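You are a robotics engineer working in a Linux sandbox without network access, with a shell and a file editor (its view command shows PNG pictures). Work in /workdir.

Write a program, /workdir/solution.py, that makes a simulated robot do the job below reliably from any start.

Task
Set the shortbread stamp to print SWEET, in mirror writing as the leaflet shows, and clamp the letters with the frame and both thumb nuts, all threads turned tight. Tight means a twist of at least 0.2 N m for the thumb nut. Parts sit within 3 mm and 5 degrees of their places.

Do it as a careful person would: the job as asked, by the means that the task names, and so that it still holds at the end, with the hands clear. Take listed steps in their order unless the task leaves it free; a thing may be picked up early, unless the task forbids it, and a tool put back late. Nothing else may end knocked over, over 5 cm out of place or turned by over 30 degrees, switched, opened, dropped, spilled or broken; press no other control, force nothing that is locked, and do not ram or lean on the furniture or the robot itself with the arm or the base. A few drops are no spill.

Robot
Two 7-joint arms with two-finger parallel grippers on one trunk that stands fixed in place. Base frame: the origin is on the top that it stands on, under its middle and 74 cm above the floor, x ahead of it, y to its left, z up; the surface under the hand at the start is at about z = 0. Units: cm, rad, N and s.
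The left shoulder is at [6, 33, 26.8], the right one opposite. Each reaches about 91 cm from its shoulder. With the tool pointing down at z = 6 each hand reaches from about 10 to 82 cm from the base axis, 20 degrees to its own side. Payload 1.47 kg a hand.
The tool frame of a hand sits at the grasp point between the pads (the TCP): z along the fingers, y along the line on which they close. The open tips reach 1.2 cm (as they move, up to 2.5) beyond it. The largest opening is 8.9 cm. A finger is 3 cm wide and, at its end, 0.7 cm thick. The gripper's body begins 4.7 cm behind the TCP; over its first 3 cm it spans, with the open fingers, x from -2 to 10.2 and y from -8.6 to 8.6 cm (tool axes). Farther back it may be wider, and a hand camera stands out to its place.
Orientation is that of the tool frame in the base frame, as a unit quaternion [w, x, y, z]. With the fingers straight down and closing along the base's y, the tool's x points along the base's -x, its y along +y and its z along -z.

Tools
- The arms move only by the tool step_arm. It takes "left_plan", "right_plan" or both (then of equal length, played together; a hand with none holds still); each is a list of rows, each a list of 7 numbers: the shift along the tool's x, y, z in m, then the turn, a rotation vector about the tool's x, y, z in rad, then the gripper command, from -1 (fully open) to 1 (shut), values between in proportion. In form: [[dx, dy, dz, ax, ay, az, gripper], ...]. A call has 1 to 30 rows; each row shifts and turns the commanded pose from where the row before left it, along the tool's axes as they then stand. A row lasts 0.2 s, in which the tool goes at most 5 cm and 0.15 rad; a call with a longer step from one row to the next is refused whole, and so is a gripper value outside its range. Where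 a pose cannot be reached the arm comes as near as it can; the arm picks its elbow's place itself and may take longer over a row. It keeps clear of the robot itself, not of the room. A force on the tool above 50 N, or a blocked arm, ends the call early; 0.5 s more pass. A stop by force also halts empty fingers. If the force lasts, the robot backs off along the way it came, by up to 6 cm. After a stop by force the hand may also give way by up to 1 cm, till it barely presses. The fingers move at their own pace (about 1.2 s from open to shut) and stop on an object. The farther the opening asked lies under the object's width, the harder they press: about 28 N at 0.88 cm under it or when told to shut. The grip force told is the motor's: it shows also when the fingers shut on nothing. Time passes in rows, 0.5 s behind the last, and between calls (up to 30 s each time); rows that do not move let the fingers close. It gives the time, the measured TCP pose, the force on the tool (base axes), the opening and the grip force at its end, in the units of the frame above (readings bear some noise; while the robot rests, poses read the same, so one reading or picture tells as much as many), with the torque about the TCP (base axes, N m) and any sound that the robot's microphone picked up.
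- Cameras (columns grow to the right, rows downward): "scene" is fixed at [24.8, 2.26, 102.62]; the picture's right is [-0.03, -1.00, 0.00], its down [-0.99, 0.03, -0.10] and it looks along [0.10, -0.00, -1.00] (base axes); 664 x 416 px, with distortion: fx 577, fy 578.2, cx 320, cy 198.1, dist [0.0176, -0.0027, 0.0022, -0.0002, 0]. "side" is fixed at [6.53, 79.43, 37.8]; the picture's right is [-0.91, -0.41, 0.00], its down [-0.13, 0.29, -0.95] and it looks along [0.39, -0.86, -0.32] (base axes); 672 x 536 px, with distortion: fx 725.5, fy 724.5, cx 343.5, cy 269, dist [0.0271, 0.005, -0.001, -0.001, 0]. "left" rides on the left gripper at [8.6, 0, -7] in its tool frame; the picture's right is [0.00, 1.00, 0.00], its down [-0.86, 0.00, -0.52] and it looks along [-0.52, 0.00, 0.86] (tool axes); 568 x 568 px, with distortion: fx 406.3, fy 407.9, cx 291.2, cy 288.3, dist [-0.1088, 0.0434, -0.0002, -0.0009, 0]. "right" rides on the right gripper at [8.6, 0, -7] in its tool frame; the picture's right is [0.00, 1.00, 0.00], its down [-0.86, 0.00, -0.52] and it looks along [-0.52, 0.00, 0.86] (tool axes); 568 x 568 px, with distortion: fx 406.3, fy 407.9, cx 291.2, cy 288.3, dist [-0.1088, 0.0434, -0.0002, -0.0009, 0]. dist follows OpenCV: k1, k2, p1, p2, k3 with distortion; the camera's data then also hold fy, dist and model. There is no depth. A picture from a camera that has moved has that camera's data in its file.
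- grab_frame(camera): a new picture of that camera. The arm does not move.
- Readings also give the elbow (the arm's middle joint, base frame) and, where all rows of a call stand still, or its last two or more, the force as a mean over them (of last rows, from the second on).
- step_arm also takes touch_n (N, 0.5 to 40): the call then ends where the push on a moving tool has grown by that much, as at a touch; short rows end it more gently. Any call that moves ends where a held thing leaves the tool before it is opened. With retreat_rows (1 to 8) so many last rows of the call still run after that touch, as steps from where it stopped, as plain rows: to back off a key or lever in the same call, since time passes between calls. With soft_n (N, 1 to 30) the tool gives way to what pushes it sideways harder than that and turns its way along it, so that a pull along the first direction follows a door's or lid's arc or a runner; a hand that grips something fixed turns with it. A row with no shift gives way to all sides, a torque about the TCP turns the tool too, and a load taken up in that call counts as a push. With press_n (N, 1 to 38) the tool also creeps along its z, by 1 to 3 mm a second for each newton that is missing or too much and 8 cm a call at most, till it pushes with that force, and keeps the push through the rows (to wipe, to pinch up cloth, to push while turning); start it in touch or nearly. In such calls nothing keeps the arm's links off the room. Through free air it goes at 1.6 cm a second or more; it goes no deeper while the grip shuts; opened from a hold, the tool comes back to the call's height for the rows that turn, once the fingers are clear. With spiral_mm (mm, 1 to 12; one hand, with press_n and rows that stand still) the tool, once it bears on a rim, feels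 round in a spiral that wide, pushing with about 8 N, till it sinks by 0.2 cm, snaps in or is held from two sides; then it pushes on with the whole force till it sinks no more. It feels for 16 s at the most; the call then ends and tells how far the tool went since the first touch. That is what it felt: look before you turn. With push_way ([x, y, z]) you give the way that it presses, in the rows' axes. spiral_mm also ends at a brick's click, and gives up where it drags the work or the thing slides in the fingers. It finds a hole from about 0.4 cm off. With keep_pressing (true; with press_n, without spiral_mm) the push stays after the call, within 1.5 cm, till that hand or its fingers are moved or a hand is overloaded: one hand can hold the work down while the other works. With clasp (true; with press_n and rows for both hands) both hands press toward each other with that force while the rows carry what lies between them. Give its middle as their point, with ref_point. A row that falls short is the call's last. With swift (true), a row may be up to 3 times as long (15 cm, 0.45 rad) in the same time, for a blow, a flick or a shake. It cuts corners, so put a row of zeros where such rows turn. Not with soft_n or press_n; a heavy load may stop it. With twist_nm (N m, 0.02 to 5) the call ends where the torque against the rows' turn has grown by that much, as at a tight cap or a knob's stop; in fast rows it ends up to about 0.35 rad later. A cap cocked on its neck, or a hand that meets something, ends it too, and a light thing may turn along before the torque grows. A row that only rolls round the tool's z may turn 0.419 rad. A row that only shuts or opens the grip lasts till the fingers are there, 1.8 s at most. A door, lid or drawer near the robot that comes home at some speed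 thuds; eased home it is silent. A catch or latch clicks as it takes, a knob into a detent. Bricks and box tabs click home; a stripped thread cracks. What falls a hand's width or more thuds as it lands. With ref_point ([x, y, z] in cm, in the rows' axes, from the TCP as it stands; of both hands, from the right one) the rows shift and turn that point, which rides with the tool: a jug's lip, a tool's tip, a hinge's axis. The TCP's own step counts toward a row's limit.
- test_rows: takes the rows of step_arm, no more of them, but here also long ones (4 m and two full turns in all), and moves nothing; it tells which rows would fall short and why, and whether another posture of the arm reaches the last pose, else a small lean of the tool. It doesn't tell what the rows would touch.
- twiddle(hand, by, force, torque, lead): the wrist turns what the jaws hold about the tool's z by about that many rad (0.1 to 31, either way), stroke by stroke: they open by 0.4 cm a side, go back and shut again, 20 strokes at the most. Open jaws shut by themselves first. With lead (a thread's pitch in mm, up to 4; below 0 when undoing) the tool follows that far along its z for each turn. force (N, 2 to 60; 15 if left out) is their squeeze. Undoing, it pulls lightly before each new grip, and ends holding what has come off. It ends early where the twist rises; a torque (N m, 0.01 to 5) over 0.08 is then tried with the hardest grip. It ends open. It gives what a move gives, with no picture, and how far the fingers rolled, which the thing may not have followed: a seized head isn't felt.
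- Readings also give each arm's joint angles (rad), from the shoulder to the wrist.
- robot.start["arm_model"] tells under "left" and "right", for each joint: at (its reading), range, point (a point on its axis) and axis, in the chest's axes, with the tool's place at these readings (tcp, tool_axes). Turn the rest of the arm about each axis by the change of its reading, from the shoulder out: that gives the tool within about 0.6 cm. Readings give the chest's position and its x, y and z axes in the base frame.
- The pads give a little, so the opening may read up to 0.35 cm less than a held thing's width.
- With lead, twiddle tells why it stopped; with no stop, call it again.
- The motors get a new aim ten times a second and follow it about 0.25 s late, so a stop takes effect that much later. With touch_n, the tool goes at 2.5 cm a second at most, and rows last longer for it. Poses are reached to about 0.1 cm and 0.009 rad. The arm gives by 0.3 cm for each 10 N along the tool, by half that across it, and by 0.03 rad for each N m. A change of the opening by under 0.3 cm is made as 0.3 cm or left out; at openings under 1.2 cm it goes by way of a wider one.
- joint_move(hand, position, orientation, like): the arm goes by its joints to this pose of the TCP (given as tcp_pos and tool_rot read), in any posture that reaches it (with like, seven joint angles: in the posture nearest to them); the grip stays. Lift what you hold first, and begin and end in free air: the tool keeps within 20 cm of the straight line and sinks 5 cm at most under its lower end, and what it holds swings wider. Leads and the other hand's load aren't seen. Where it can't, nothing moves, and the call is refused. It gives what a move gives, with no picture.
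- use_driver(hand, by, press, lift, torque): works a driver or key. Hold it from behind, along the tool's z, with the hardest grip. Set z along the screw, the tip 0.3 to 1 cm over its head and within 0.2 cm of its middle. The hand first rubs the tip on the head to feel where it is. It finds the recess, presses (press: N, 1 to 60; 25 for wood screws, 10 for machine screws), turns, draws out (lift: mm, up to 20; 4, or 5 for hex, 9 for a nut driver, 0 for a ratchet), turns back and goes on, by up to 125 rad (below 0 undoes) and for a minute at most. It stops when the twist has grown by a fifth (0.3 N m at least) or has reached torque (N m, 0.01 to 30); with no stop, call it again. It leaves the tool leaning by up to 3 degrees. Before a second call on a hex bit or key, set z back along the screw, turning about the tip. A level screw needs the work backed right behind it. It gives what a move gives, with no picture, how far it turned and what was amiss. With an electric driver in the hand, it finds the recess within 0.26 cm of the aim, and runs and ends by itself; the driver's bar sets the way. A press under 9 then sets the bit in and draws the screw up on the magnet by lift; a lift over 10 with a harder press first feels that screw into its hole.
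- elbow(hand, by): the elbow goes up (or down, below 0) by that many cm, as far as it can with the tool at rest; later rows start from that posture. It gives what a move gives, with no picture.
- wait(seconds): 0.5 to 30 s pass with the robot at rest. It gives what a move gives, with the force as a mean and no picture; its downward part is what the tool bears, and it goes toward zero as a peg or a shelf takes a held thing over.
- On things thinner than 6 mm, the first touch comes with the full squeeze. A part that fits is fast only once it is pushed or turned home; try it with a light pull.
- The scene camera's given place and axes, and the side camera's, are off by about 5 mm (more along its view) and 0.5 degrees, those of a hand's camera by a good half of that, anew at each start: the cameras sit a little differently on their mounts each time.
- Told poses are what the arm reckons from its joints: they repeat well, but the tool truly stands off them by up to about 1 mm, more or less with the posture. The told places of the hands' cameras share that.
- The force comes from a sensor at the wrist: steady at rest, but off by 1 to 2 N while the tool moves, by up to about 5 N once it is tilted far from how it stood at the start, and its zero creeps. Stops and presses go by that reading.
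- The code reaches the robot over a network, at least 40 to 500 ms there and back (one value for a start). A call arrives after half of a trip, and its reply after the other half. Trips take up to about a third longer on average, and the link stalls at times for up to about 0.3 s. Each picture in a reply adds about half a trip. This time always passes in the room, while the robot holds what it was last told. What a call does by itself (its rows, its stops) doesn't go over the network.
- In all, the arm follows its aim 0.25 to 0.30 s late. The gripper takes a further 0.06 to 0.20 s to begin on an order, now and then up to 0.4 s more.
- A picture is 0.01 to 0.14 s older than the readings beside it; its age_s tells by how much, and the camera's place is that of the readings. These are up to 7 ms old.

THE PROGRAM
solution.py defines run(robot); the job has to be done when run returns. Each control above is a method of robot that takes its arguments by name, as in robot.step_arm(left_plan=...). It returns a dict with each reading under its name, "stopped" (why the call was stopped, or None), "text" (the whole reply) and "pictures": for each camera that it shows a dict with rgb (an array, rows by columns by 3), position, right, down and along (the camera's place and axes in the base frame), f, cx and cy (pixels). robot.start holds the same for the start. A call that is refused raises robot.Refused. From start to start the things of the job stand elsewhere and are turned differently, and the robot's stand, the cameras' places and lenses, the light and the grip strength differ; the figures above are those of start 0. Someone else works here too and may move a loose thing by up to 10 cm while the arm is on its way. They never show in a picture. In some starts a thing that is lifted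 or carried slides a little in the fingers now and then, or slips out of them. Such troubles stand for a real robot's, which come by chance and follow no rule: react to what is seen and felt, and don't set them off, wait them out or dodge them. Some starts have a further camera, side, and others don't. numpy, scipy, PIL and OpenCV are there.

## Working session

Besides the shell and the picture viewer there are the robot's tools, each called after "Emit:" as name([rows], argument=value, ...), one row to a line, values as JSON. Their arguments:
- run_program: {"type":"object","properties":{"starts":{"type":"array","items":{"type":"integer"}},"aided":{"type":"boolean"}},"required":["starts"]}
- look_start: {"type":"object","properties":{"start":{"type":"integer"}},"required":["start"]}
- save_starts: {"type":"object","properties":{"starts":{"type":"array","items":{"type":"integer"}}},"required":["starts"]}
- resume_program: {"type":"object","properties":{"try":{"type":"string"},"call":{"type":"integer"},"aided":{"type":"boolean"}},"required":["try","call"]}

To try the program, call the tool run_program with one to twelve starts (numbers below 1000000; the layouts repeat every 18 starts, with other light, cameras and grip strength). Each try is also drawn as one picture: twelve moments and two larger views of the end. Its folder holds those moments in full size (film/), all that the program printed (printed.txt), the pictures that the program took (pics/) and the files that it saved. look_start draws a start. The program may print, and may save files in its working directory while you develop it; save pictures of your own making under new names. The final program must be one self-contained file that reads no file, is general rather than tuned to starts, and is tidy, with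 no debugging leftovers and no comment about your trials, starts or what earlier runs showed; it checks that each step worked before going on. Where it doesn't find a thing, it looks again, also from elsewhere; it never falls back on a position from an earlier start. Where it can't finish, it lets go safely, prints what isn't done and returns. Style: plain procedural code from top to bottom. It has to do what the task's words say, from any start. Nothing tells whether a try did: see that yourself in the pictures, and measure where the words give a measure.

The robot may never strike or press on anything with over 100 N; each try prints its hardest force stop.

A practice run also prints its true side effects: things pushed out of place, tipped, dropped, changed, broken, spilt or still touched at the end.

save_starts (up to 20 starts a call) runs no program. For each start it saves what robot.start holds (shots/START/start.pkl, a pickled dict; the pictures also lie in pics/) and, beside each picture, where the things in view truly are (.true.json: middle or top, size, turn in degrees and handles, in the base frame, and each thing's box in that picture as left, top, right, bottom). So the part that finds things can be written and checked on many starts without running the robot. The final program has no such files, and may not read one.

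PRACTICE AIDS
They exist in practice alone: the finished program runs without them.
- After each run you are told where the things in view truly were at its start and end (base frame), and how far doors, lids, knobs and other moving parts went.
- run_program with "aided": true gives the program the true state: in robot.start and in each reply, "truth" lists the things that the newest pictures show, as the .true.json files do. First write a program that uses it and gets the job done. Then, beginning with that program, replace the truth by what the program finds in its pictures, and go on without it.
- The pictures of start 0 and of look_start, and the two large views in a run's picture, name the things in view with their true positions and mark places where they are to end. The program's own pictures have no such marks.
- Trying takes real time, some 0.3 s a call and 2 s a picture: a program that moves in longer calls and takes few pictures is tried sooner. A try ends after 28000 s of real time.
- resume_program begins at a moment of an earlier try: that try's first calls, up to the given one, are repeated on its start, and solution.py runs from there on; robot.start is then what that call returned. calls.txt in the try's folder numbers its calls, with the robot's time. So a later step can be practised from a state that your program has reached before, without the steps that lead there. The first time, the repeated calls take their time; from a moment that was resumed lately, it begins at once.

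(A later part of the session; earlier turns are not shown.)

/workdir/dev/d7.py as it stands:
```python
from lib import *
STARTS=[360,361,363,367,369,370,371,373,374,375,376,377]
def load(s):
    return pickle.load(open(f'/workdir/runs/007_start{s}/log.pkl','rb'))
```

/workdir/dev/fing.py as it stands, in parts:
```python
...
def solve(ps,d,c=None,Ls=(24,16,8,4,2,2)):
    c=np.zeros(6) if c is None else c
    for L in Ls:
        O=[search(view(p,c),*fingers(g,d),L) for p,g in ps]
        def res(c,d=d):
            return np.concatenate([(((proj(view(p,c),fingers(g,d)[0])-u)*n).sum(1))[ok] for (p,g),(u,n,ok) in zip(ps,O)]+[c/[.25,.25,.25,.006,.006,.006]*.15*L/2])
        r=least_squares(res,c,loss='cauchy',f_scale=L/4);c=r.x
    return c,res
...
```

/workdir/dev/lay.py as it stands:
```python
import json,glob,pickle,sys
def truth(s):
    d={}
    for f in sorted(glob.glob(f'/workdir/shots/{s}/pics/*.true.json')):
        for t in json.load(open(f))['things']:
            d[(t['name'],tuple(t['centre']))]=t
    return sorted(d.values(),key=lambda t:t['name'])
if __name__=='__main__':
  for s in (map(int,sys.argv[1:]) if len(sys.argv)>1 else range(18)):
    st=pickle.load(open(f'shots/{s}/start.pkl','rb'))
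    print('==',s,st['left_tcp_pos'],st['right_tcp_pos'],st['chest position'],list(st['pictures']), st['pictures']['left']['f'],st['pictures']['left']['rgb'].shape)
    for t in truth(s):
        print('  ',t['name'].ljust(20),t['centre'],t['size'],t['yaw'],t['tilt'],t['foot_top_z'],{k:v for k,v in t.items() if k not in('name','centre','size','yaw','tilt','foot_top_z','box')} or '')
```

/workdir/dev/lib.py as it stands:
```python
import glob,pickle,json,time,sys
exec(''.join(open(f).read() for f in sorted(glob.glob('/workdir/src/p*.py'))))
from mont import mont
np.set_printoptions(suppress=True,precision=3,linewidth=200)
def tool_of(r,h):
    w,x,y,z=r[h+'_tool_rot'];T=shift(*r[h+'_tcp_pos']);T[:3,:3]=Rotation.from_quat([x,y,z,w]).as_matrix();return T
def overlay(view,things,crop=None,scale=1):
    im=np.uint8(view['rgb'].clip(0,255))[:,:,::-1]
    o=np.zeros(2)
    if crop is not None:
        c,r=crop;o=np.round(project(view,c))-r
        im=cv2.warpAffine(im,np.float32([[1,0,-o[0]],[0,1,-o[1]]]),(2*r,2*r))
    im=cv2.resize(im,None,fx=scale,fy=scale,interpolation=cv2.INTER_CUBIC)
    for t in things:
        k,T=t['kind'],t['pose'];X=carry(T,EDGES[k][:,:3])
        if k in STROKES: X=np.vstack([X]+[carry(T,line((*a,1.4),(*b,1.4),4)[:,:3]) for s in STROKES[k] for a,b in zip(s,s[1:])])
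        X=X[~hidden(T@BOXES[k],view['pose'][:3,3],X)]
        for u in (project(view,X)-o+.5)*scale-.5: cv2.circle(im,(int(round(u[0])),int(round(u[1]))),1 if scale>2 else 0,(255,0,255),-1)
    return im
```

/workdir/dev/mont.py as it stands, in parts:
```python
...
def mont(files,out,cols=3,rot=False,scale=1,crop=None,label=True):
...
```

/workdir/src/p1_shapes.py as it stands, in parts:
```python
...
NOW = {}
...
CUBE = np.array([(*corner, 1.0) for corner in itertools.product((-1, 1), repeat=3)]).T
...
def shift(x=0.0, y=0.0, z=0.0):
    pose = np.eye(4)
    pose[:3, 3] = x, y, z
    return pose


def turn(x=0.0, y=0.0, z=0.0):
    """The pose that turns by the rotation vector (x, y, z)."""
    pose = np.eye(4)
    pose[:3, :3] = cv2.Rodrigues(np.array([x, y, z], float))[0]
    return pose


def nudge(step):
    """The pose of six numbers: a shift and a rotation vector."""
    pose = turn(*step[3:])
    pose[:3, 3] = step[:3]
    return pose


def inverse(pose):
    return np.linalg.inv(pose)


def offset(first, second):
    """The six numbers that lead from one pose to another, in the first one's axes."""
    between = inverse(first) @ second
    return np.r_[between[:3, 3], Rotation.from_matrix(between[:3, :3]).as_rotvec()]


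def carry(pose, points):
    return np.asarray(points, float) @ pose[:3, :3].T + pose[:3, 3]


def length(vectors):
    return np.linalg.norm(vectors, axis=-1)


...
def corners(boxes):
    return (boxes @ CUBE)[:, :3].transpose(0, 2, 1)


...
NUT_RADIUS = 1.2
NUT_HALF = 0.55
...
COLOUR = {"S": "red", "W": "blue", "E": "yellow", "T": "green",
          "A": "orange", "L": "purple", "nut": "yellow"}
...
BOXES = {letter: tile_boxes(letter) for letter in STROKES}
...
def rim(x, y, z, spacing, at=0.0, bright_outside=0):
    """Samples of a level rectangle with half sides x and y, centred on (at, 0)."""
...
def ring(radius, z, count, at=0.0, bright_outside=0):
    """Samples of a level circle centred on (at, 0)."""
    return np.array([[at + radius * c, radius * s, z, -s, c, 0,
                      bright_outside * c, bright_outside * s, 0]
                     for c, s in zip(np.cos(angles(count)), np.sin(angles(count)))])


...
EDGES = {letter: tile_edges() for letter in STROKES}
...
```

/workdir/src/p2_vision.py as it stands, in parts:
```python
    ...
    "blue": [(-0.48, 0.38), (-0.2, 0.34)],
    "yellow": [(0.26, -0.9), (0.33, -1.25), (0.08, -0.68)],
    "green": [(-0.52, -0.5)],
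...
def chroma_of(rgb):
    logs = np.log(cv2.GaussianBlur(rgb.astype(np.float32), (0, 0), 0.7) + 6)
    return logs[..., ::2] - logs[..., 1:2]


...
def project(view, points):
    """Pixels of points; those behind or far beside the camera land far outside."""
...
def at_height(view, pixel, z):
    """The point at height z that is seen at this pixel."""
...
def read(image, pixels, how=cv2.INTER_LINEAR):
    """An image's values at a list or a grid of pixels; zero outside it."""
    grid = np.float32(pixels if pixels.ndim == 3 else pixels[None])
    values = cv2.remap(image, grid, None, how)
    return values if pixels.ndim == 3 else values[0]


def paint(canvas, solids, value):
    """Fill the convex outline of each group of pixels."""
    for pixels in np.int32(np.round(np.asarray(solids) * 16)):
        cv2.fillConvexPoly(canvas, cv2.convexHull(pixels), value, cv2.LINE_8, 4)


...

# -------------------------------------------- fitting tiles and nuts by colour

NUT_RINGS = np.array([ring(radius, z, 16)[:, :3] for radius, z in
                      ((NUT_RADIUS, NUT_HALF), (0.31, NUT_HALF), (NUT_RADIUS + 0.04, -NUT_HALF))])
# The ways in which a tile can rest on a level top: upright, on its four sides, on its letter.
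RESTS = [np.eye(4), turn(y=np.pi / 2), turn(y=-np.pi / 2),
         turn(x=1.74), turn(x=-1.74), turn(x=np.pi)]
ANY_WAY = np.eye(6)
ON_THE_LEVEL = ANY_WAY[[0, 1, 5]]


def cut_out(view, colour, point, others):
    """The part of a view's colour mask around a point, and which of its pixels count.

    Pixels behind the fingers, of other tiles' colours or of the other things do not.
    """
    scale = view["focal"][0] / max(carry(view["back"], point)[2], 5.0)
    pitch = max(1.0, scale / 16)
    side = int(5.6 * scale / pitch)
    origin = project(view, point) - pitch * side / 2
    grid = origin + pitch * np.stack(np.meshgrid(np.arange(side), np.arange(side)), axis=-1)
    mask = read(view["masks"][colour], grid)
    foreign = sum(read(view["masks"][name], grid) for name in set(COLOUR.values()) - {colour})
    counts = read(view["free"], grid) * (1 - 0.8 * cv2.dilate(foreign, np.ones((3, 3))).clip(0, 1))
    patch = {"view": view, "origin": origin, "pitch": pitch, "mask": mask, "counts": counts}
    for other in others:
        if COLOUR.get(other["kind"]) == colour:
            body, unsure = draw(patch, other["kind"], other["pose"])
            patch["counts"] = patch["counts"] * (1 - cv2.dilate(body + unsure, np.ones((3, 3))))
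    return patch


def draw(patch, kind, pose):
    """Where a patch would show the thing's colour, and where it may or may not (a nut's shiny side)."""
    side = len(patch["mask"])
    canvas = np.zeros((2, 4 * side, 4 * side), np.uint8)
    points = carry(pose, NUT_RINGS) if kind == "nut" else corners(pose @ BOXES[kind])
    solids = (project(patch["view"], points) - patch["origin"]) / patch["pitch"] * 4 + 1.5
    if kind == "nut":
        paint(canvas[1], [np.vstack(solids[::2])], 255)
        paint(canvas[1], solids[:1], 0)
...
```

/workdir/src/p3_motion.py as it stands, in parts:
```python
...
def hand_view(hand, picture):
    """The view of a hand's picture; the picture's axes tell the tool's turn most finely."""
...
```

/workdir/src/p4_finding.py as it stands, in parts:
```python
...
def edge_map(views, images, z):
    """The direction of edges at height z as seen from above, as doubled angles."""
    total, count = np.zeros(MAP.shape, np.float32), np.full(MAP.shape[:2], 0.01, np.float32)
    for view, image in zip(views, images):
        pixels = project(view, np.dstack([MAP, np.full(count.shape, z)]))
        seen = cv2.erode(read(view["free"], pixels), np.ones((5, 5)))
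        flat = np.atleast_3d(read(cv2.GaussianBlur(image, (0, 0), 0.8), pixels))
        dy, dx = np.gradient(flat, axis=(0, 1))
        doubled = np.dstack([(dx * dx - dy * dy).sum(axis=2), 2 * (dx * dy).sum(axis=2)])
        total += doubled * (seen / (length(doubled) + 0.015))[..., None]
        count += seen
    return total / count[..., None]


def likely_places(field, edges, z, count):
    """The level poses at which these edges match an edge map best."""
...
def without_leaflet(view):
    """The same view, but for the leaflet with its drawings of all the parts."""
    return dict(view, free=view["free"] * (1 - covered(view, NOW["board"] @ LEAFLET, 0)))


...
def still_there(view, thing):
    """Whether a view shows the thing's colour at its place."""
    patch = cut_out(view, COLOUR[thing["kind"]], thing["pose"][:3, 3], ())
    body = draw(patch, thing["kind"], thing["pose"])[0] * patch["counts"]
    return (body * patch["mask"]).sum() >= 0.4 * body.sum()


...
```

```bash
cd /workdir/dev && python - <<'E'
from d7 import *
d=load(360);NOW.update(d['now']);vs=[]
for l in d['log'][4:]:
    NOW['reply']=l['reply'];vs.append(hand_view(l['hand'],l['picture']))
print(NOW['cast'])
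f=edge_map(vs,[v['masks']['teal'] for v in vs],.8);p=likely_places(f,EDGES['board'],.8,1)[0];print(p,NOW['board'])
f2=edge_map([without_leaflet(v) for v in vs],[np.log(v['rgb']+15) for v in vs],3.2)
g=lambda a:np.uint8(np.dstack([a]*3).clip(0,1)*255)
mont([g(length(f)),g(length(f2)),g(vs[2]['masks']['teal'])],'m1.png',cols=3)
c=chroma_of(d['log'][6]['picture']['rgb'])-NOW['cast']['left'];print(np.median(read(np.float32(c),project(vs[2],carry(NOW['board'],rim(10,6,0,1)[:,:3]))),0))
E
```

```text
{'left': array([-0.072,  0.034]), 'right': array([-0.052,  0.027])}
[[ -1.     0.     0.    29.75]
 [ -0.    -1.     0.   -14.75]
 [  0.     0.     1.     0.8 ]
 [  0.     0.     0.     1.  ]] [[ 0.   1.   0.  45.7]
 [-1.   0.   0.  -0.9]
 [ 0.   0.   1.   0.8]
 [ 0.   0.   0.   1. ]]
[-0.37  -0.061]
```

View /workdir/dev/m1.png

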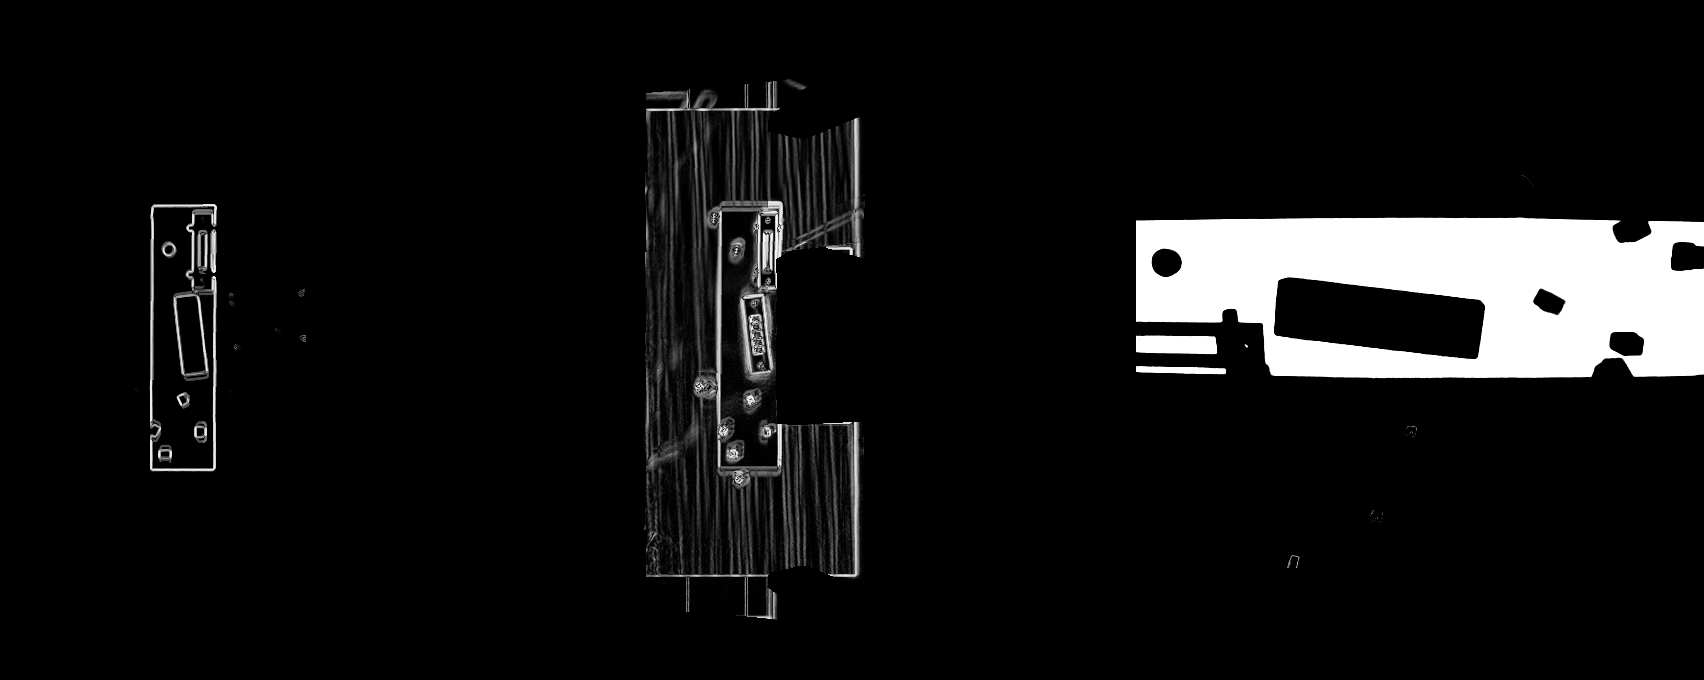

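```bash
cd /workdir && sed -i 's/np.dstack(\[(dx \* dx - dy \* dy).sum(axis=2), 2 \* (dx \* dy).sum(axis=2)\])/np.dstack([(dy * dy - dx * dx).sum(axis=2), -2 * (dx * dy).sum(axis=2)])/' src/p4_finding.py && cd dev && python t6.py
```

```text
== 360 board [-0.076 -0.029 -0.    -0.    -0.     0.067]
  ! E yellow letter tile [-0.128  0.151 -0.87 ] 178 180 0 0.05
  ! E yellow letter tile [-0.119 -0.08  -0.64 ] 83 90 0 0.06
  ! T green letter tile [-0.063  0.02  -0.04 ] 148 0 90 0.01
  ! nut thumb nut [-0.004  0.475  0.351] 0 23 0 0.07
  ! E thumb nut [0.097 0.349 0.73 ] -158 180 0 0.04
   block 0.00 frame 0.00 E 0.05 E 0.06 A 0.06 S 0.12 W 0.04 T 0.01 L 0.02 nut 0.07 E 0.04 missing [] 12.8 1.5
== 361 board [ 0.104 -0.184 -0.    -0.    -0.    -0.048]
  ! S red letter tile [ 0.167 -0.389 -0.84 ] -1 0 0 0.04
  ! E yellow letter tile [ 0.155  0.059 -0.358] -178 100 0 0.09
  ! E yellow letter tile [-0.373  0.103 -0.64 ] 85 90 0 0.11
  ! nut thumb nut [-0.177  0.259  0.351] 0 23 0 0.06
  ! nut thumb nut [-0.258 -0.033  0.351] 0 23 0 0.06
   block 0.00 frame 0.00 S 0.04 W 0.05 E 0.09 T 0.04 A 0.05 L 0.01 E 0.11 nut 0.06 nut 0.06 missing [] 15.2 1.3
== 363 board [-0.04  -0.059 -0.    -0.    -0.     0.322]
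  ! E yellow letter tile [ 0.309  0.379 -0.07 ] -177 180 0 0.08
  ! E yellow letter tile [-0.022  0.38  -0.64 ] 93 90 0 0.06
  ! nut thumb nut [-0.047  0.559  0.351] 0 23 0 0.06
  ! E thumb nut [0.018 0.452 1.13 ] -105 160 20 0.06
   block 0.00 frame 0.00 W 0.16 E 0.08 E 0.06 T 0.03 A 0.05 S 0.04 nut 0.06 L 0.01 E 0.06 missing [] 14.1 1.4
== 367 board [ 0.003 -0.113 -0.    -0.    -0.    -0.007]
  ! E yellow letter tile [ 0.106  0.362 -0.64 ] -82 90 0 0.05
  ! E yellow letter tile [-0.029  0.417 -0.07 ] 0 180 0 0.07
  ! nut thumb nut [-0.146  0.452  0.351] 0 23 0 0.06
  ! nut thumb nut [-0.046  0.359  0.351] 0 23 0 0.07
   block 0.00 frame 0.00 S 0.03 E 0.05 E 0.07 A 0.07 W 0.04 nut 0.06 T 0.04 L 0.02 nut 0.07 missing [] 14.2 1.3
== 369 board [-0.045 -0.095 -0.    -0.     0.    -0.17 ]
  ! E yellow letter tile [-0.278 -0.025 -0.358] 176 100 0 0.08
  ! S red letter tile [ 0.02  -0.409 -0.84 ] -1 0 0 0.05
  ! E yellow letter tile [-0.004 -0.247 -0.04 ] -176 0 90 0.08
  ! E thumb nut [-0.23   0.572  0.73 ] 83 180 0 0.04
   block 0.00 frame 0.00 W 0.04 E 0.08 A 0.08 S 0.05 E 0.08 T 0.03 L 0.02 E 0.04 nut 0.07 missing [] 13.8 1.4
== 370 board [ 0.098 -0.154 -0.    -0.    -0.     0.047]
  ! E yellow letter tile [-0.195 -0.082 -0.04 ] 27 0 90 0.06
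  ! nut yellow letter tile [-0.338 -0.218 -0.85 ] 0 0 0 0.09
  ! nut thumb nut [-0.211  0.187  0.351] 0 23 0 0.02
  ! nut thumb nut [-0.056  0.019  0.351] 0 23 0 0.04
   block 0.00 frame 0.00 W 0.04 T 0.03 A 0.05 L 0.01 E 0.06 nut 0.09 S 0.05 nut 0.02 nut 0.04 missing [] 13.5 1.2
== 371 board [ 0.006 -0.188 -0.    -0.    -0.     0.123]
  ! E yellow letter tile [-0.144  0.003 -0.04 ] -34 0 90 0.07
  ! E thumb nut [-0.079  0.596  0.73 ] -74 180 0 0.05
  ! nut thumb nut [-0.022  0.096  0.351] 0 23 0 0.06
   block 0.00 frame 0.00 W 0.14 A 0.10 L 0.02 S 0.17 E 0.10 E 0.07 T 0.08 E 0.05 nut 0.06 missing [] 13.9 1.4
== 373 board [ 0.156 -0.162 -0.    -0.     0.    -0.067]
  ! E yellow letter tile [-0.022  0.082  0.76 ] -180 0 90 0.05
  ! E yellow letter tile [-0.336  0.197 -0.358] -8 100 0 0.08
  ! nut thumb nut [-0.095  0.076  0.351] 0 23 0 0.06
  ! nut thumb nut [-0.159  0.205  0.351] 0 23 0 0.06
   block 0.00 frame 0.00 S 0.07 W 0.07 T 0.04 A 0.06 L 0.01 E 0.05 E 0.08 nut 0.06 nut 0.06 missing [] 14.1 1.4
== 374 board [ 0.166 -0.046 -0.    -0.     0.    -0.06 ]
  ! E yellow letter tile [ 0.218 -0.185  0.242] 97 10 90 0.13
  ! E yellow letter tile [ 0.366 -0.463 -0.358] -179 100 0 0.04
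  ! nut thumb nut [ 0.108 -0.057  0.351] 0 23 0 0.06
  ! nut thumb nut [ 0.109 -0.064  0.351] 0 23 0 0.06
   block 0.00 frame 0.00 S 0.09 W 0.04 E 0.13 A 0.08 E 0.04 T 0.02 L 0.05 nut 0.06 nut 0.06 missing [] 14.2 1.2
== 375 board [ 0.07  -0.111 -0.    -0.    -0.    -0.062]
  ! E yellow letter tile [ 0.015  0.019 -0.07 ] 175 180 0 0.05
  ! E yellow letter tile [-0.156  0.367 -0.07 ] 0 180 0 0.05
  ! T green letter tile [ 0.281  0.395 -0.658] 164 80 20 0.1
  ! nut thumb nut [-0.116  0.078  0.351] 0 23 0 0.06
  ! E thumb nut [-0.121  0.463  1.13 ] 83 154 26 0.06
   block 0.00 frame 0.00 W 0.09 E 0.05 A 0.07 S 0.10 E 0.05 T 0.10 L 0.05 nut 0.06 E 0.06 missing [] 14.8 1.4
== 376 board [ 0.049 -0.041 -0.    -0.    -0.    -0.116]
  ! E yellow letter tile [0.366 0.271 0.16 ] 85 90 0 0.07
  ! E yellow letter tile [ 0.07   0.281 -0.64 ] -93 90 0 0.07
  ! W blue letter tile [ 0.045 -0.078 -0.04 ] -6 0 0 0.05
  ! E thumb nut [-0.165  0.308  0.73 ] -138 180 0 0.05
  ! nut thumb nut [0.109 0.29  0.351] 0 23 0 0.07
   block 0.00 frame 0.00 E 0.07 E 0.07 A 0.10 S 0.08 W 0.05 T 0.07 L 0.05 E 0.05 nut 0.07 missing [] 14.6 1.3
== 377 board [ 0.05  -0.058 -0.    -0.    -0.    -0.096]
  ! E yellow letter tile [ 0.087  0.386 -0.07 ] -2 180 0 0.1
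  ! nut yellow letter tile [-0.062  0.046 -0.449] 0 23 0 0.13
  ! nut thumb nut [-0.124  0.341  0.751] 0 0 23 0.02
  ! E thumb nut [-0.043 -0.28   0.46 ] -48 -19 19 0.21
   block 0.00 frame 0.00 E 0.10 nut 0.13 A 0.07 L 0.01 S 0.05 W 0.02 T 0.03 nut 0.02 E 0.21 missing [] 13.7 1.4
```

```bash
cd /workdir && python - <<'E'
p='src/p2_vision.py';s=open(p).read()
s=s[:s.index("# -------------------------------------------- fitting tiles and nuts by colour")]+'''# -------------------------------------------- fitting tiles and nuts by colour

NUT_RINGS = np.array([ring(radius, z, 16)[:, :3] for radius, z in
                      ((NUT_RADIUS, NUT_HALF), (0.31, NUT_HALF), (NUT_RADIUS + 0.02, -NUT_HALF))])
# The ways in which a tile can rest on a level top: upright, on its four sides, on its letter.
RESTS = [np.eye(4), turn(y=np.pi / 2), turn(y=-np.pi / 2),
         turn(x=1.75), turn(x=-1.75), turn(x=np.pi)]
ANY_WAY = np.eye(6)
ON_THE_LEVEL = ANY_WAY[[0, 1, 5]]
LAYERS = (255 * np.eye(4)).tolist()


def cut_out(view, colour, point, others):
    """The part of a view around a point: its tones, its mask of a colour, and which pixels count.

    Pixels that the fingers or other things may cover do not.
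    """
    scale = view["focal"][0] / max(carry(view["back"], point)[2], 5.0)
    pitch = max(1.0, scale / 16)
    side = int(5.6 * scale / pitch)
    origin = project(view, point) - pitch * side / 2
    grid = origin + pitch * np.stack(np.meshgrid(np.arange(side), np.arange(side)), axis=-1)
    mask, tones = read(view["masks"][colour], grid), read(view["rgb"], grid)
    tones /= ((length(tones) * mask).sum() + 100) / (mask.sum() + 1)
    patch = {"view": view, "origin": origin, "pitch": pitch, "mask": mask, "tones": tones,
             "counts": read(view["free"], grid)}
    for other in others:
        if other["kind"] in COLOUR and length(other["pose"][:3, 3] - point) < 8:
            cover = cv2.dilate(draw(patch, other["kind"], other["pose"]).sum(axis=2), np.ones((3, 3)))
            if COLOUR[other["kind"]] != colour:
                cover *= 1 - mask
            patch["counts"] *= 1 - cover.clip(0, 1)
    return patch


def draw(patch, kind, pose):
    """A thing as a patch would show it, in four layers.

    Three hold its coloured faces, by their direction. The last holds what may be
    of any colour: a tile's letter, or a nut's hole and shiny side.
    """
    view, side = patch["view"], len(patch["mask"])
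    canvas = np.zeros((4 * side, 4 * side, 4), np.uint8)
    eye = carry(inverse(pose), view["pose"][:3, 3])
    if kind == "nut":
        points = carry(pose, NUT_RINGS * (1, 1, np.sign(eye[2])))
    else:
        points = corners(pose @ BOXES[kind])
    solids = (project(view, points) - patch["origin"]) / patch["pitch"] * 4 + 1.5
    if kind == "nut":
        shapes = [(np.vstack(solids[::2]), 3), (solids[0], 2), (solids[1], 3)]
    else:
        shapes = [(solid[CUBE[axis] * (eye[axis] + 1e-9) > 0], axis)
                  for solid in solids[:2] for axis in np.argsort(np.abs(eye))]
        shapes += [(stroke, 3) for stroke in solids[2:]]
        if eye[2] < 0:
            shapes = shapes[6:] + shapes[3:6] + shapes[:3]
    for pixels, layer in shapes:
        paint(canvas, [pixels], LAYERS[layer])
    return np.float32(cv2.resize(canvas, (side, side), interpolation=cv2.INTER_AREA)) / 255


def compare(patch, kind, pose):
    """Per pixel: how the drawn outline misses the colour, and how the tones vary within a face."""
    layers = cv2.GaussianBlur(draw(patch, kind, pose), (0, 0), 0.8)
    whole = layers.sum(axis=2)
    near = cv2.dilate(whole, np.ones((7, 7))) * patch["counts"]
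    outline = (whole - layers[..., 3] - patch["mask"] * (1 - layers[..., 3])) * near
    # Blur lets a colour's mask grow or shrink a little all round.
    border = 4 * whole * (1 - whole) * near
    outline -= border * np.clip((border * outline).sum() / ((border ** 2).sum() + 1), -0.4, 0.3)
    inside = (patch["counts"] * np.clip(5 * whole - 4, 0, 1))[..., None]
    faces, tones = (layers * inside).reshape(-1, 4), (patch["tones"] * inside).reshape(-1, 3)
    even = faces @ np.linalg.solve(faces.T @ faces + 0.01 * np.eye(4), faces.T @ tones)
    shading = 2 * (even - tones).reshape(patch["tones"].shape)
    return np.dstack([outline, shading]), (whole * patch["counts"]).sum()


def differences(patches, kind, pose, blur):
    return np.concatenate([cv2.GaussianBlur(compare(patch, kind, pose)[0], (0, 0), blur).ravel()
                           for patch in patches])


def misfit(patches, kind, pose):
    """How badly a thing at this pose explains the patches: 0 is perfect, 1 not at all."""
    errors, areas = zip(*(compare(patch, kind, pose) for patch in patches))
    return (1 + sum((error ** 2).sum() for error in errors)) / (1 + sum(areas))


def fit_colour(patches, kind, pose, ways, blurs=(1.5, 1.5, 1.0, 1.0, 0.5)):
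    """Move a pose until the drawn thing matches the patches.

    ways lists the shifts and turns that are allowed, each as six numbers in base axes.
    """
    for blur in blurs:
        probes = 0.04 * np.hstack([ways[:, :3] @ pose[:3, :3], ways[:, 3:] @ pose[:3, :3]])
        error = differences(patches, kind, pose, blur)
        jacobian = np.array([differences(patches, kind, pose @ nudge(probe), blur)
                             - differences(patches, kind, pose @ nudge(-probe), blur)
                             for probe in probes]).T / 2
        step = np.linalg.solve(jacobian.T @ jacobian + 0.03 * np.eye(len(ways)), -jacobian.T @ error)
        pose = pose @ nudge(step @ probes)
    return pose


def underside(kind, pose):
    """The height of a thing's lowest point."""
    return corners(pose @ BOXES[kind])[..., 2].min()


def guesses(patch, kind, point, floors):
    """Poses in which the thing may rest near a point, each slid onto the patch's colour."""
    if kind == "nut":
        attitudes = [np.eye(4)] + [turn(z=angle) @ turn(x=tilt)
                                   for angle in angles(8) for tilt in (0.4, np.pi / 2)]
    else:
        attitudes = [turn(z=angle) @ rest for rest in RESTS for angle in angles(20)]
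    view, margin = patch["view"], len(patch["mask"]) // 5
    seen = np.pad((2 * patch["mask"] - 1) * patch["counts"], margin)
    poses = []
    for attitude in attitudes:
        height = -underside(kind, attitude)
        pose = shift(*at_height(view, project(view, point), floors[0] + height)) @ attitude
        match = cv2.matchTemplate(seen, draw(patch, kind, pose)[..., :3].sum(axis=2), cv2.TM_CCORR)
        slide = np.array(cv2.minMaxLoc(cv2.GaussianBlur(match, (0, 0), 1.5))[3]) - margin
        pixel = project(view, point) + slide * patch["pitch"]
        poses += [shift(*at_height(view, pixel, floor + height)) @ attitude for floor in floors]
    return poses


def identify(views, colour, point, floors, others):
    """The tile or nut of this colour near a point, resting about at one of these heights."""
    patches = [cut_out(view, colour, point, others) for view in views]
    ways = ANY_WAY if len(views) > 1 else ON_THE_LEVEL
    fits = []
    for kind in (kind for kind in COLOUR if COLOUR[kind] == colour):
        starts = []
        for pose in sorted(guesses(patches[0], kind, point, floors),
                           key=lambda pose: misfit(patches, kind, pose)):
            if all(length(offset(pose, other)[3:]) > 0.35 for other in starts):
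                starts.append(pose)
            if len(starts) == (3 if kind == "nut" else 8):
                break
        for pose in starts:
            pose = fit_colour(patches, kind, pose, ways)
            for twin in (pose, pose @ turn(z=np.pi)):
                fits.append({"kind": kind, "pose": twin, "misfit": misfit(patches, kind, twin)})
    fits.sort(key=lambda fit: fit["misfit"])
    for fit in fits[:3]:
        fit["pose"] = fit_colour(patches, fit["kind"], fit["pose"], ways, (1.0, 0.5, 0.5))
        fit["misfit"] = misfit(patches, fit["kind"], fit["pose"])
    return min(fits[:3], key=lambda fit: fit["misfit"])
'''
open(p,'w').write(s)
p='src/p4_finding.py';s=open(p).read()
s=s.replace('''thing["pose"])[0] * patch["counts"]''','''thing["pose"])[..., :3].sum(axis=2) * patch["counts"]''')
open(p,'w').write(s)
E
cd dev && (python t6.py 360 361 363 367 369 370 >o1.txt & python t6.py 371 373 374 375 376 377 > o2.txt; wait; cat o1.txt o2.txt | grep -v board)
```

```text
  ! E yellow letter tile [ 0.006 -0.338 -0.84 ] 1 0 0 0.07
  ! T green letter tile [-0.057 -0.055 -0.04 ] -95 0 90 0.03
  ! nut thumb nut [-0.016  0.339  0.351] 0 23 0 0.11
  ! nut thumb nut [0.06  0.045 0.351] 0 23 0 0.03
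   block 0.00 frame 0.00 E 0.07 E 0.09 A 0.10 S 0.24 W 0.09 T 0.03 L 0.09 nut 0.11 nut 0.03 missing [] 13.0 4.3
  ! nut thumb nut [-0.148 -0.038  0.351] 0 23 0 0.04
   block 0.00 frame 0.00 S 0.13 W 0.18 E 0.15 T 0.12 A 0.09 L 0.13 E 0.05 nut 0.06 nut 0.04 missing [] 12.5 4.4
  ! nut thumb nut [-0.022  0.419  0.351] 0 23 0 0.13
  ! nut thumb nut [0.054 0.201 0.751] 0 3 20 0.05
   block 0.00 frame 0.00 W 0.17 E 0.18 E 0.06 T 0.21 A 0.09 S 0.17 nut 0.13 L 0.08 nut 0.05 missing [] 12.9 5.4
  ! nut thumb nut [0.021 0.294 0.351] 0 23 0 0.09
   block 0.00 frame 0.00 S 0.14 E 0.07 E 0.08 A 0.09 W 0.11 nut 0.14 T 0.16 L 0.09 nut 0.09 missing [] 14.8 4.5
  ! nut thumb nut [-0.136  0.599  1.151] 0 23 0 0.05
  ! nut thumb nut [-0.105  0.165  0.25 ] 0 -29 29 0.16
   block 0.00 frame 0.00 W 0.10 E 0.05 A 0.10 S 0.11 E 0.05 T 0.09 L 0.08 nut 0.05 nut 0.16 missing [] 15.5 6.7
  ! E yellow letter tile [-0.155 -0.024 -0.04 ] 143 0 90 0.03
  ! nut thumb nut [-0.187  0.117  0.351] 0 23 0 0.06
  ! nut thumb nut [-0.003 -0.05   0.351] 0 23 0 0.04
   block 0.00 frame 0.00 W 0.13 T 0.11 A 0.10 L 0.13 E 0.03 E 0.10 S 0.16 nut 0.06 nut 0.04 missing [] 20.7 8.0
  ! E yellow letter tile [-0.193 -0.019 -0.04 ] 145 0 90 0.05
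  ! nut thumb nut [-0.02   0.599  1.151] 0 23 0 0.05
  ! nut thumb nut [-0.052 -0.011  0.351] 0 23 0 0.03
   block 0.00 frame 0.00 W 0.21 A 0.10 L 0.09 S 0.16 E 0.04 E 0.05 T 0.27 nut 0.05 nut 0.03 missing [] 14.5 4.0
  ! S red letter tile [-0.12   0.339  0.76 ] -2 0 0 0.14
  ! E yellow letter tile [-0.04  -0.138 -0.04 ] 179 0 90 0.03
  ! nut thumb nut [-0.145 -0.042  0.351] 0 23 0 0.07
  ! nut thumb nut [-0.116  0.076  0.351] 0 23 0 0.12
   block 0.00 frame 0.00 S 0.14 W 0.12 T 0.08 A 0.09 L 0.09 E 0.03 E 0.13 nut 0.07 nut 0.12 missing [] 12.3 4.9
  ! E yellow letter tile [ 0.258 -0.339 -0.04 ] 118 0 90 0.15
  ! nut thumb nut [ 0.158 -0.101  0.351] 0 23 0 0.05
  ! nut thumb nut [ 0.089 -0.214  0.351] 0 23 0 0.02
   block 0.00 frame 0.00 W 0.07 E 0.15 A 0.10 E 0.09 S 0.29 T 0.08 L 0.09 nut 0.05 nut 0.02 missing [] 12.6 4.7
  ! T green letter tile [ 0.472 -0.014 -0.34 ] 174 -20 20 0.19
  ! nut thumb nut [-0.051  0.038  0.351] 0 23 0 0.04
  ! nut thumb nut [-0.056  0.22   0.751] 0 -3 26 0.03
   block 0.00 frame 0.00 W 0.11 E 0.14 A 0.08 S 0.24 E 0.09 T 0.19 L 0.14 nut 0.04 nut 0.03 missing [] 14.1 4.7
  ! nut thumb nut [0.129 0.203 0.351] 0 23 0 0.09
   block 0.00 frame 0.00 E 0.17 E 0.12 A 0.09 S 0.24 W 0.10 T 0.11 L 0.08 nut 0.03 nut 0.09 missing [] 17.6 5.6
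  ! nut thumb nut [-0.117  0.392  0.751] 0 0 23 0.05
   block 0.00 frame 0.00 E 0.06 E 0.15 A 0.13 L 0.12 S 0.15 W 0.13 T 0.16 nut 0.05 missing [('thumb nut', [36.0, -41.0, 0.9])] 20.5 10.3
```

```bash
cd /workdir/dev && python - <<'E'
from d7 import *
ims=[]
for s in (360,369,377,375):
    d=load(s);NOW.update(d['now']);k=0
    for l in d['log'][6:]:
        NOW['reply']=l['reply'];v=hand_view(l['hand'],l['picture'])
        for t in l['truth']:
            c=np.array(t['centre'])
            if 'nut' in t['name'] and read(v['free'],project(v,c[None]))[0]>.9 and k<4:
                k+=1;p=cut_out(v,'yellow',c,[]);a=cv2.resize(np.uint8((p['tones']*220).clip(0,255))[:,:,::-1],(200,200),interpolation=cv2.INTER_CUBIC)
                b=cv2.resize(np.uint8(np.dstack([p['mask']]*3)*255),(200,200));ims.append(np.hstack([a,b]))
mont(ims,'m1.png',cols=4)
E
```

```text
(no output)
```

View /workdir/dev/m1.png

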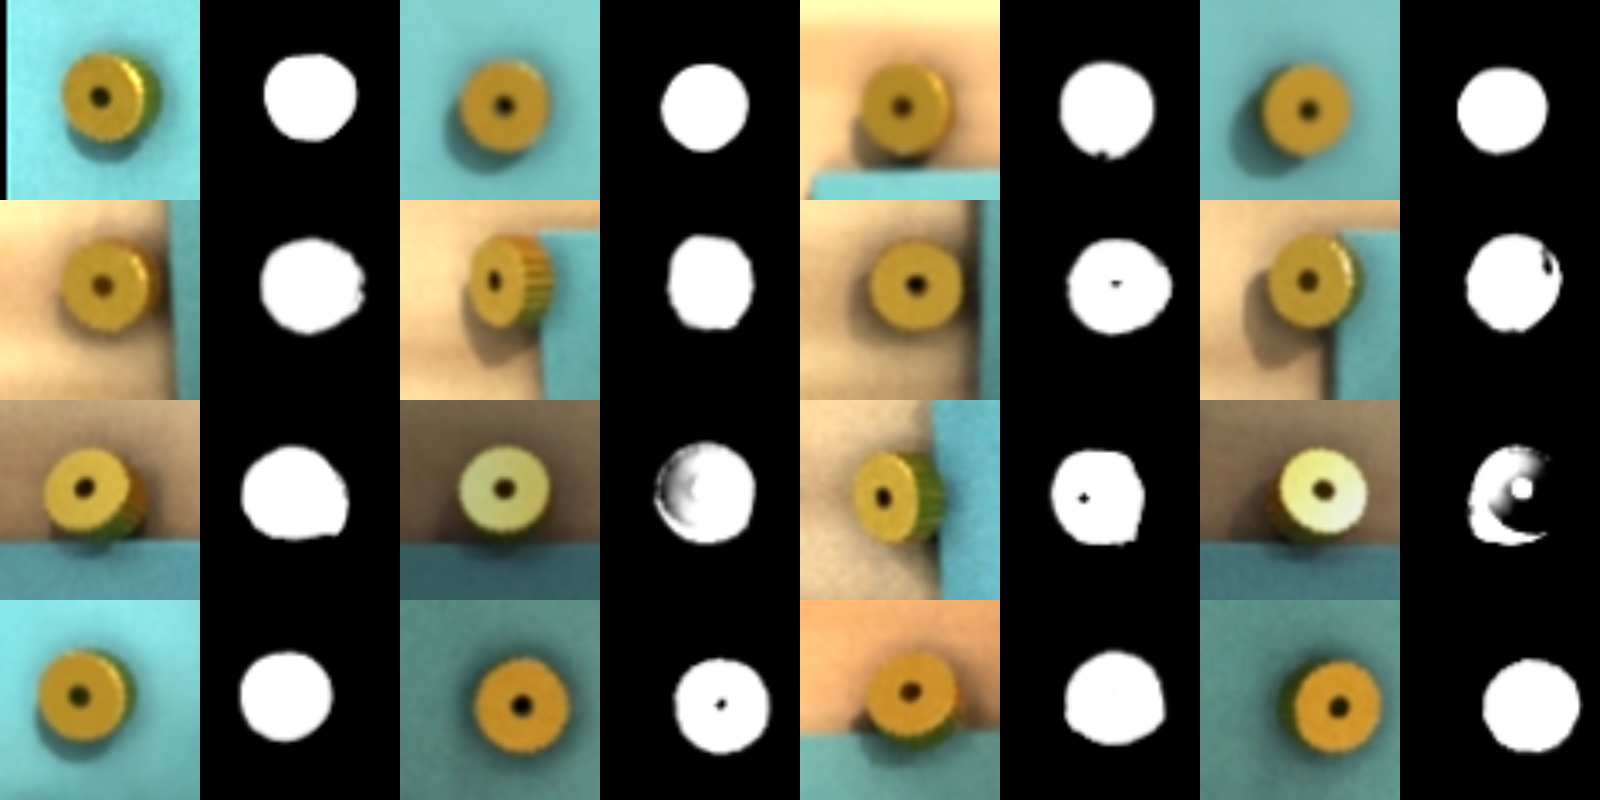

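```bash
cd /workdir && python - <<'E'
p='src/p2_vision.py';s=open(p).read()
s=s.replace("(solids[0], 2), (solids[1], 3)]","(solids[0], 2), (solids[1], 0)]").replace("or a nut's hole and shiny side","or a nut's shiny side")
s=s.replace('''        attitudes = [np.eye(4)] + [turn(z=angle) @ turn(x=tilt)
                                   for angle in angles(8) for tilt in (0.4, np.pi / 2)]
''','''        tilts = (np.pi / 2, 0.4) if len(floors) > 1 else (np.pi / 2,)
        attitudes = [np.eye(4)] + [turn(z=angle) @ turn(x=tilt) for angle in angles(8) for tilt in tilts]
''')
s=s.replace('''"yellow": [(0.26, -0.9), (0.33, -1.25), (0.08, -0.68)]''','''"yellow": [(0.26, -0.9), (0.33, -1.25), (0.08, -0.68), (-0.03, -0.5)]''')
open(p,'w').write(s)
E
cd dev && (python t6.py 360 363 369 >o1.txt & python t6.py 371 375 377 > o2.txt; wait; cat o1.txt o2.txt | grep -v board); python - <<'E'
import sys;sys.path.insert(0,'/workdir/dev')
from lay import truth
for s in range(18):
    T=truth(s);b=[t for t in T if 'block' in t['name']][0];o=[t for t in T if 'board' in t['name']][0]
    print(s,b['centre'],b['yaw'],b['tilt'],'board',o['centre'][:2],o['yaw'])
E
```

```text
  ! T green letter tile [-0.141  0.178 -0.04 ] 85 0 90 0.03
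   block 0.00 frame 0.00 E 0.06 E 0.09 A 0.10 S 0.24 W 0.09 L 0.09 nut 0.10 T 0.03 nut 0.03 missing [] 20.6 7.9
  ! nut thumb nut [0.05  0.2   0.751] 0 3 20 0.05
   block 0.00 frame 0.00 W 0.17 E 0.18 E 0.06 T 0.27 A 0.09 S 0.17 nut 0.10 L 0.08 nut 0.05 missing [] 14.0 4.5
  ! E yellow letter tile [ 0.07  -0.198 -0.04 ] -63 0 90 0.05
  ! nut thumb nut [-0.202  0.446  0.75 ] 0 0 0 0.04
  ! nut thumb nut [-0.051  0.351  0.651] 0 -6 29 0.07
   block 0.00 frame 0.00 W 0.10 E 0.05 A 0.10 S 0.11 E 0.05 T 0.09 L 0.08 nut 0.04 nut 0.07 missing [] 13.2 7.6
  ! E yellow letter tile [-0.193 -0.019 -0.04 ] 145 0 90 0.05
  ! nut green letter tile [ 1.286  1.043 -0.26 ] 0 90 0 0.18
  ! nut thumb nut [-0.058  0.49   0.75 ] 0 0 0 0.03
   block 0.00 frame 0.00 W 0.21 A 0.10 L 0.09 S 0.16 E 0.04 E 0.05 nut 0.18 nut 0.02 nut 0.03 missing [] 20.8 10.0
  ! T green letter tile [ 0.461 -0.039 -0.34 ] 173 -20 20 0.2
  ! nut thumb nut [-0.058  0.221  0.751] 0 -3 26 0.03
   block 0.00 frame 0.00 W 0.11 E 0.14 A 0.08 S 0.24 E 0.11 T 0.20 L 0.14 nut 0.04 nut 0.03 missing [] 13.7 4.2
  ! nut thumb nut [-0.118  0.018  0.35 ] 0 -23 23 0.18
  ! nut thumb nut [-1.347 -0.308  1.04 ] 0 71 19 0.24
   block 0.00 frame 0.00 E 0.07 E 0.15 A 0.13 L 0.12 S 0.15 W 0.13 T 0.16 nut 0.18 nut 0.24 missing [] 13.5 8.8
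0 [47.1, -1.6, 2.8] -97.0 0 board [45.7, -0.9] -90.0
1 [39.7, 13.3, 2.8] 74.0 0 board [45.3, 20.0] -90.0
2 [42.3, 10.0, 2.8] -90.0 0 board [45.3, 10.0] -90.0
3 [36.7, 7.4, 2.7] -41.0 5 board [45.6, 13.0] -91.0
4 [42.5, 19.5, 2.8] -90.0 0 board [45.5, 19.4] -90.0
5 [42.0, 16.9, 2.8] 28.0 0 board [45.3, 20.0] -90.0
6 [42.8, 10.2, 2.8] -89.0 0 board [45.8, 10.3] -89.0
7 [36.0, 15.3, 2.7] 27.0 4 board [45.3, 15.0] -90.0
8 [36.2, 11.2, 2.7] 5.0 4 board [45.3, 20.0] -90.0
9 [37.3, 15.0, 2.8] -90.0 0 board [40.3, 15.0] -90.0
10 [39.9, 14.7, 2.8] -9.0 0 board [45.3, 20.0] -90.0
11 [38.3, 8.4, 2.8] -1.0 0 board [45.3, 10.0] -90.0
12 [36.5, 7.9, 2.7] -18.0 4 board [45.7, 13.2] -90.0
13 [40.0, 11.2, 2.8] -172.0 0 board [45.6, 14.3] -90.0
14 [30.8, 18.4, 2.5] -85.0 10 board [40.3, 20.0] -90.0
15 [36.1, 7.9, 2.6] 1.0 4 board [45.7, 8.1] -89.0
16 [42.3, 10.0, 2.8] -90.0 0 board [45.3, 10.0] -90.0
17 [38.9, -19.8, 2.8] 22.0 0 board [45.3, -20.0] -90.0
```

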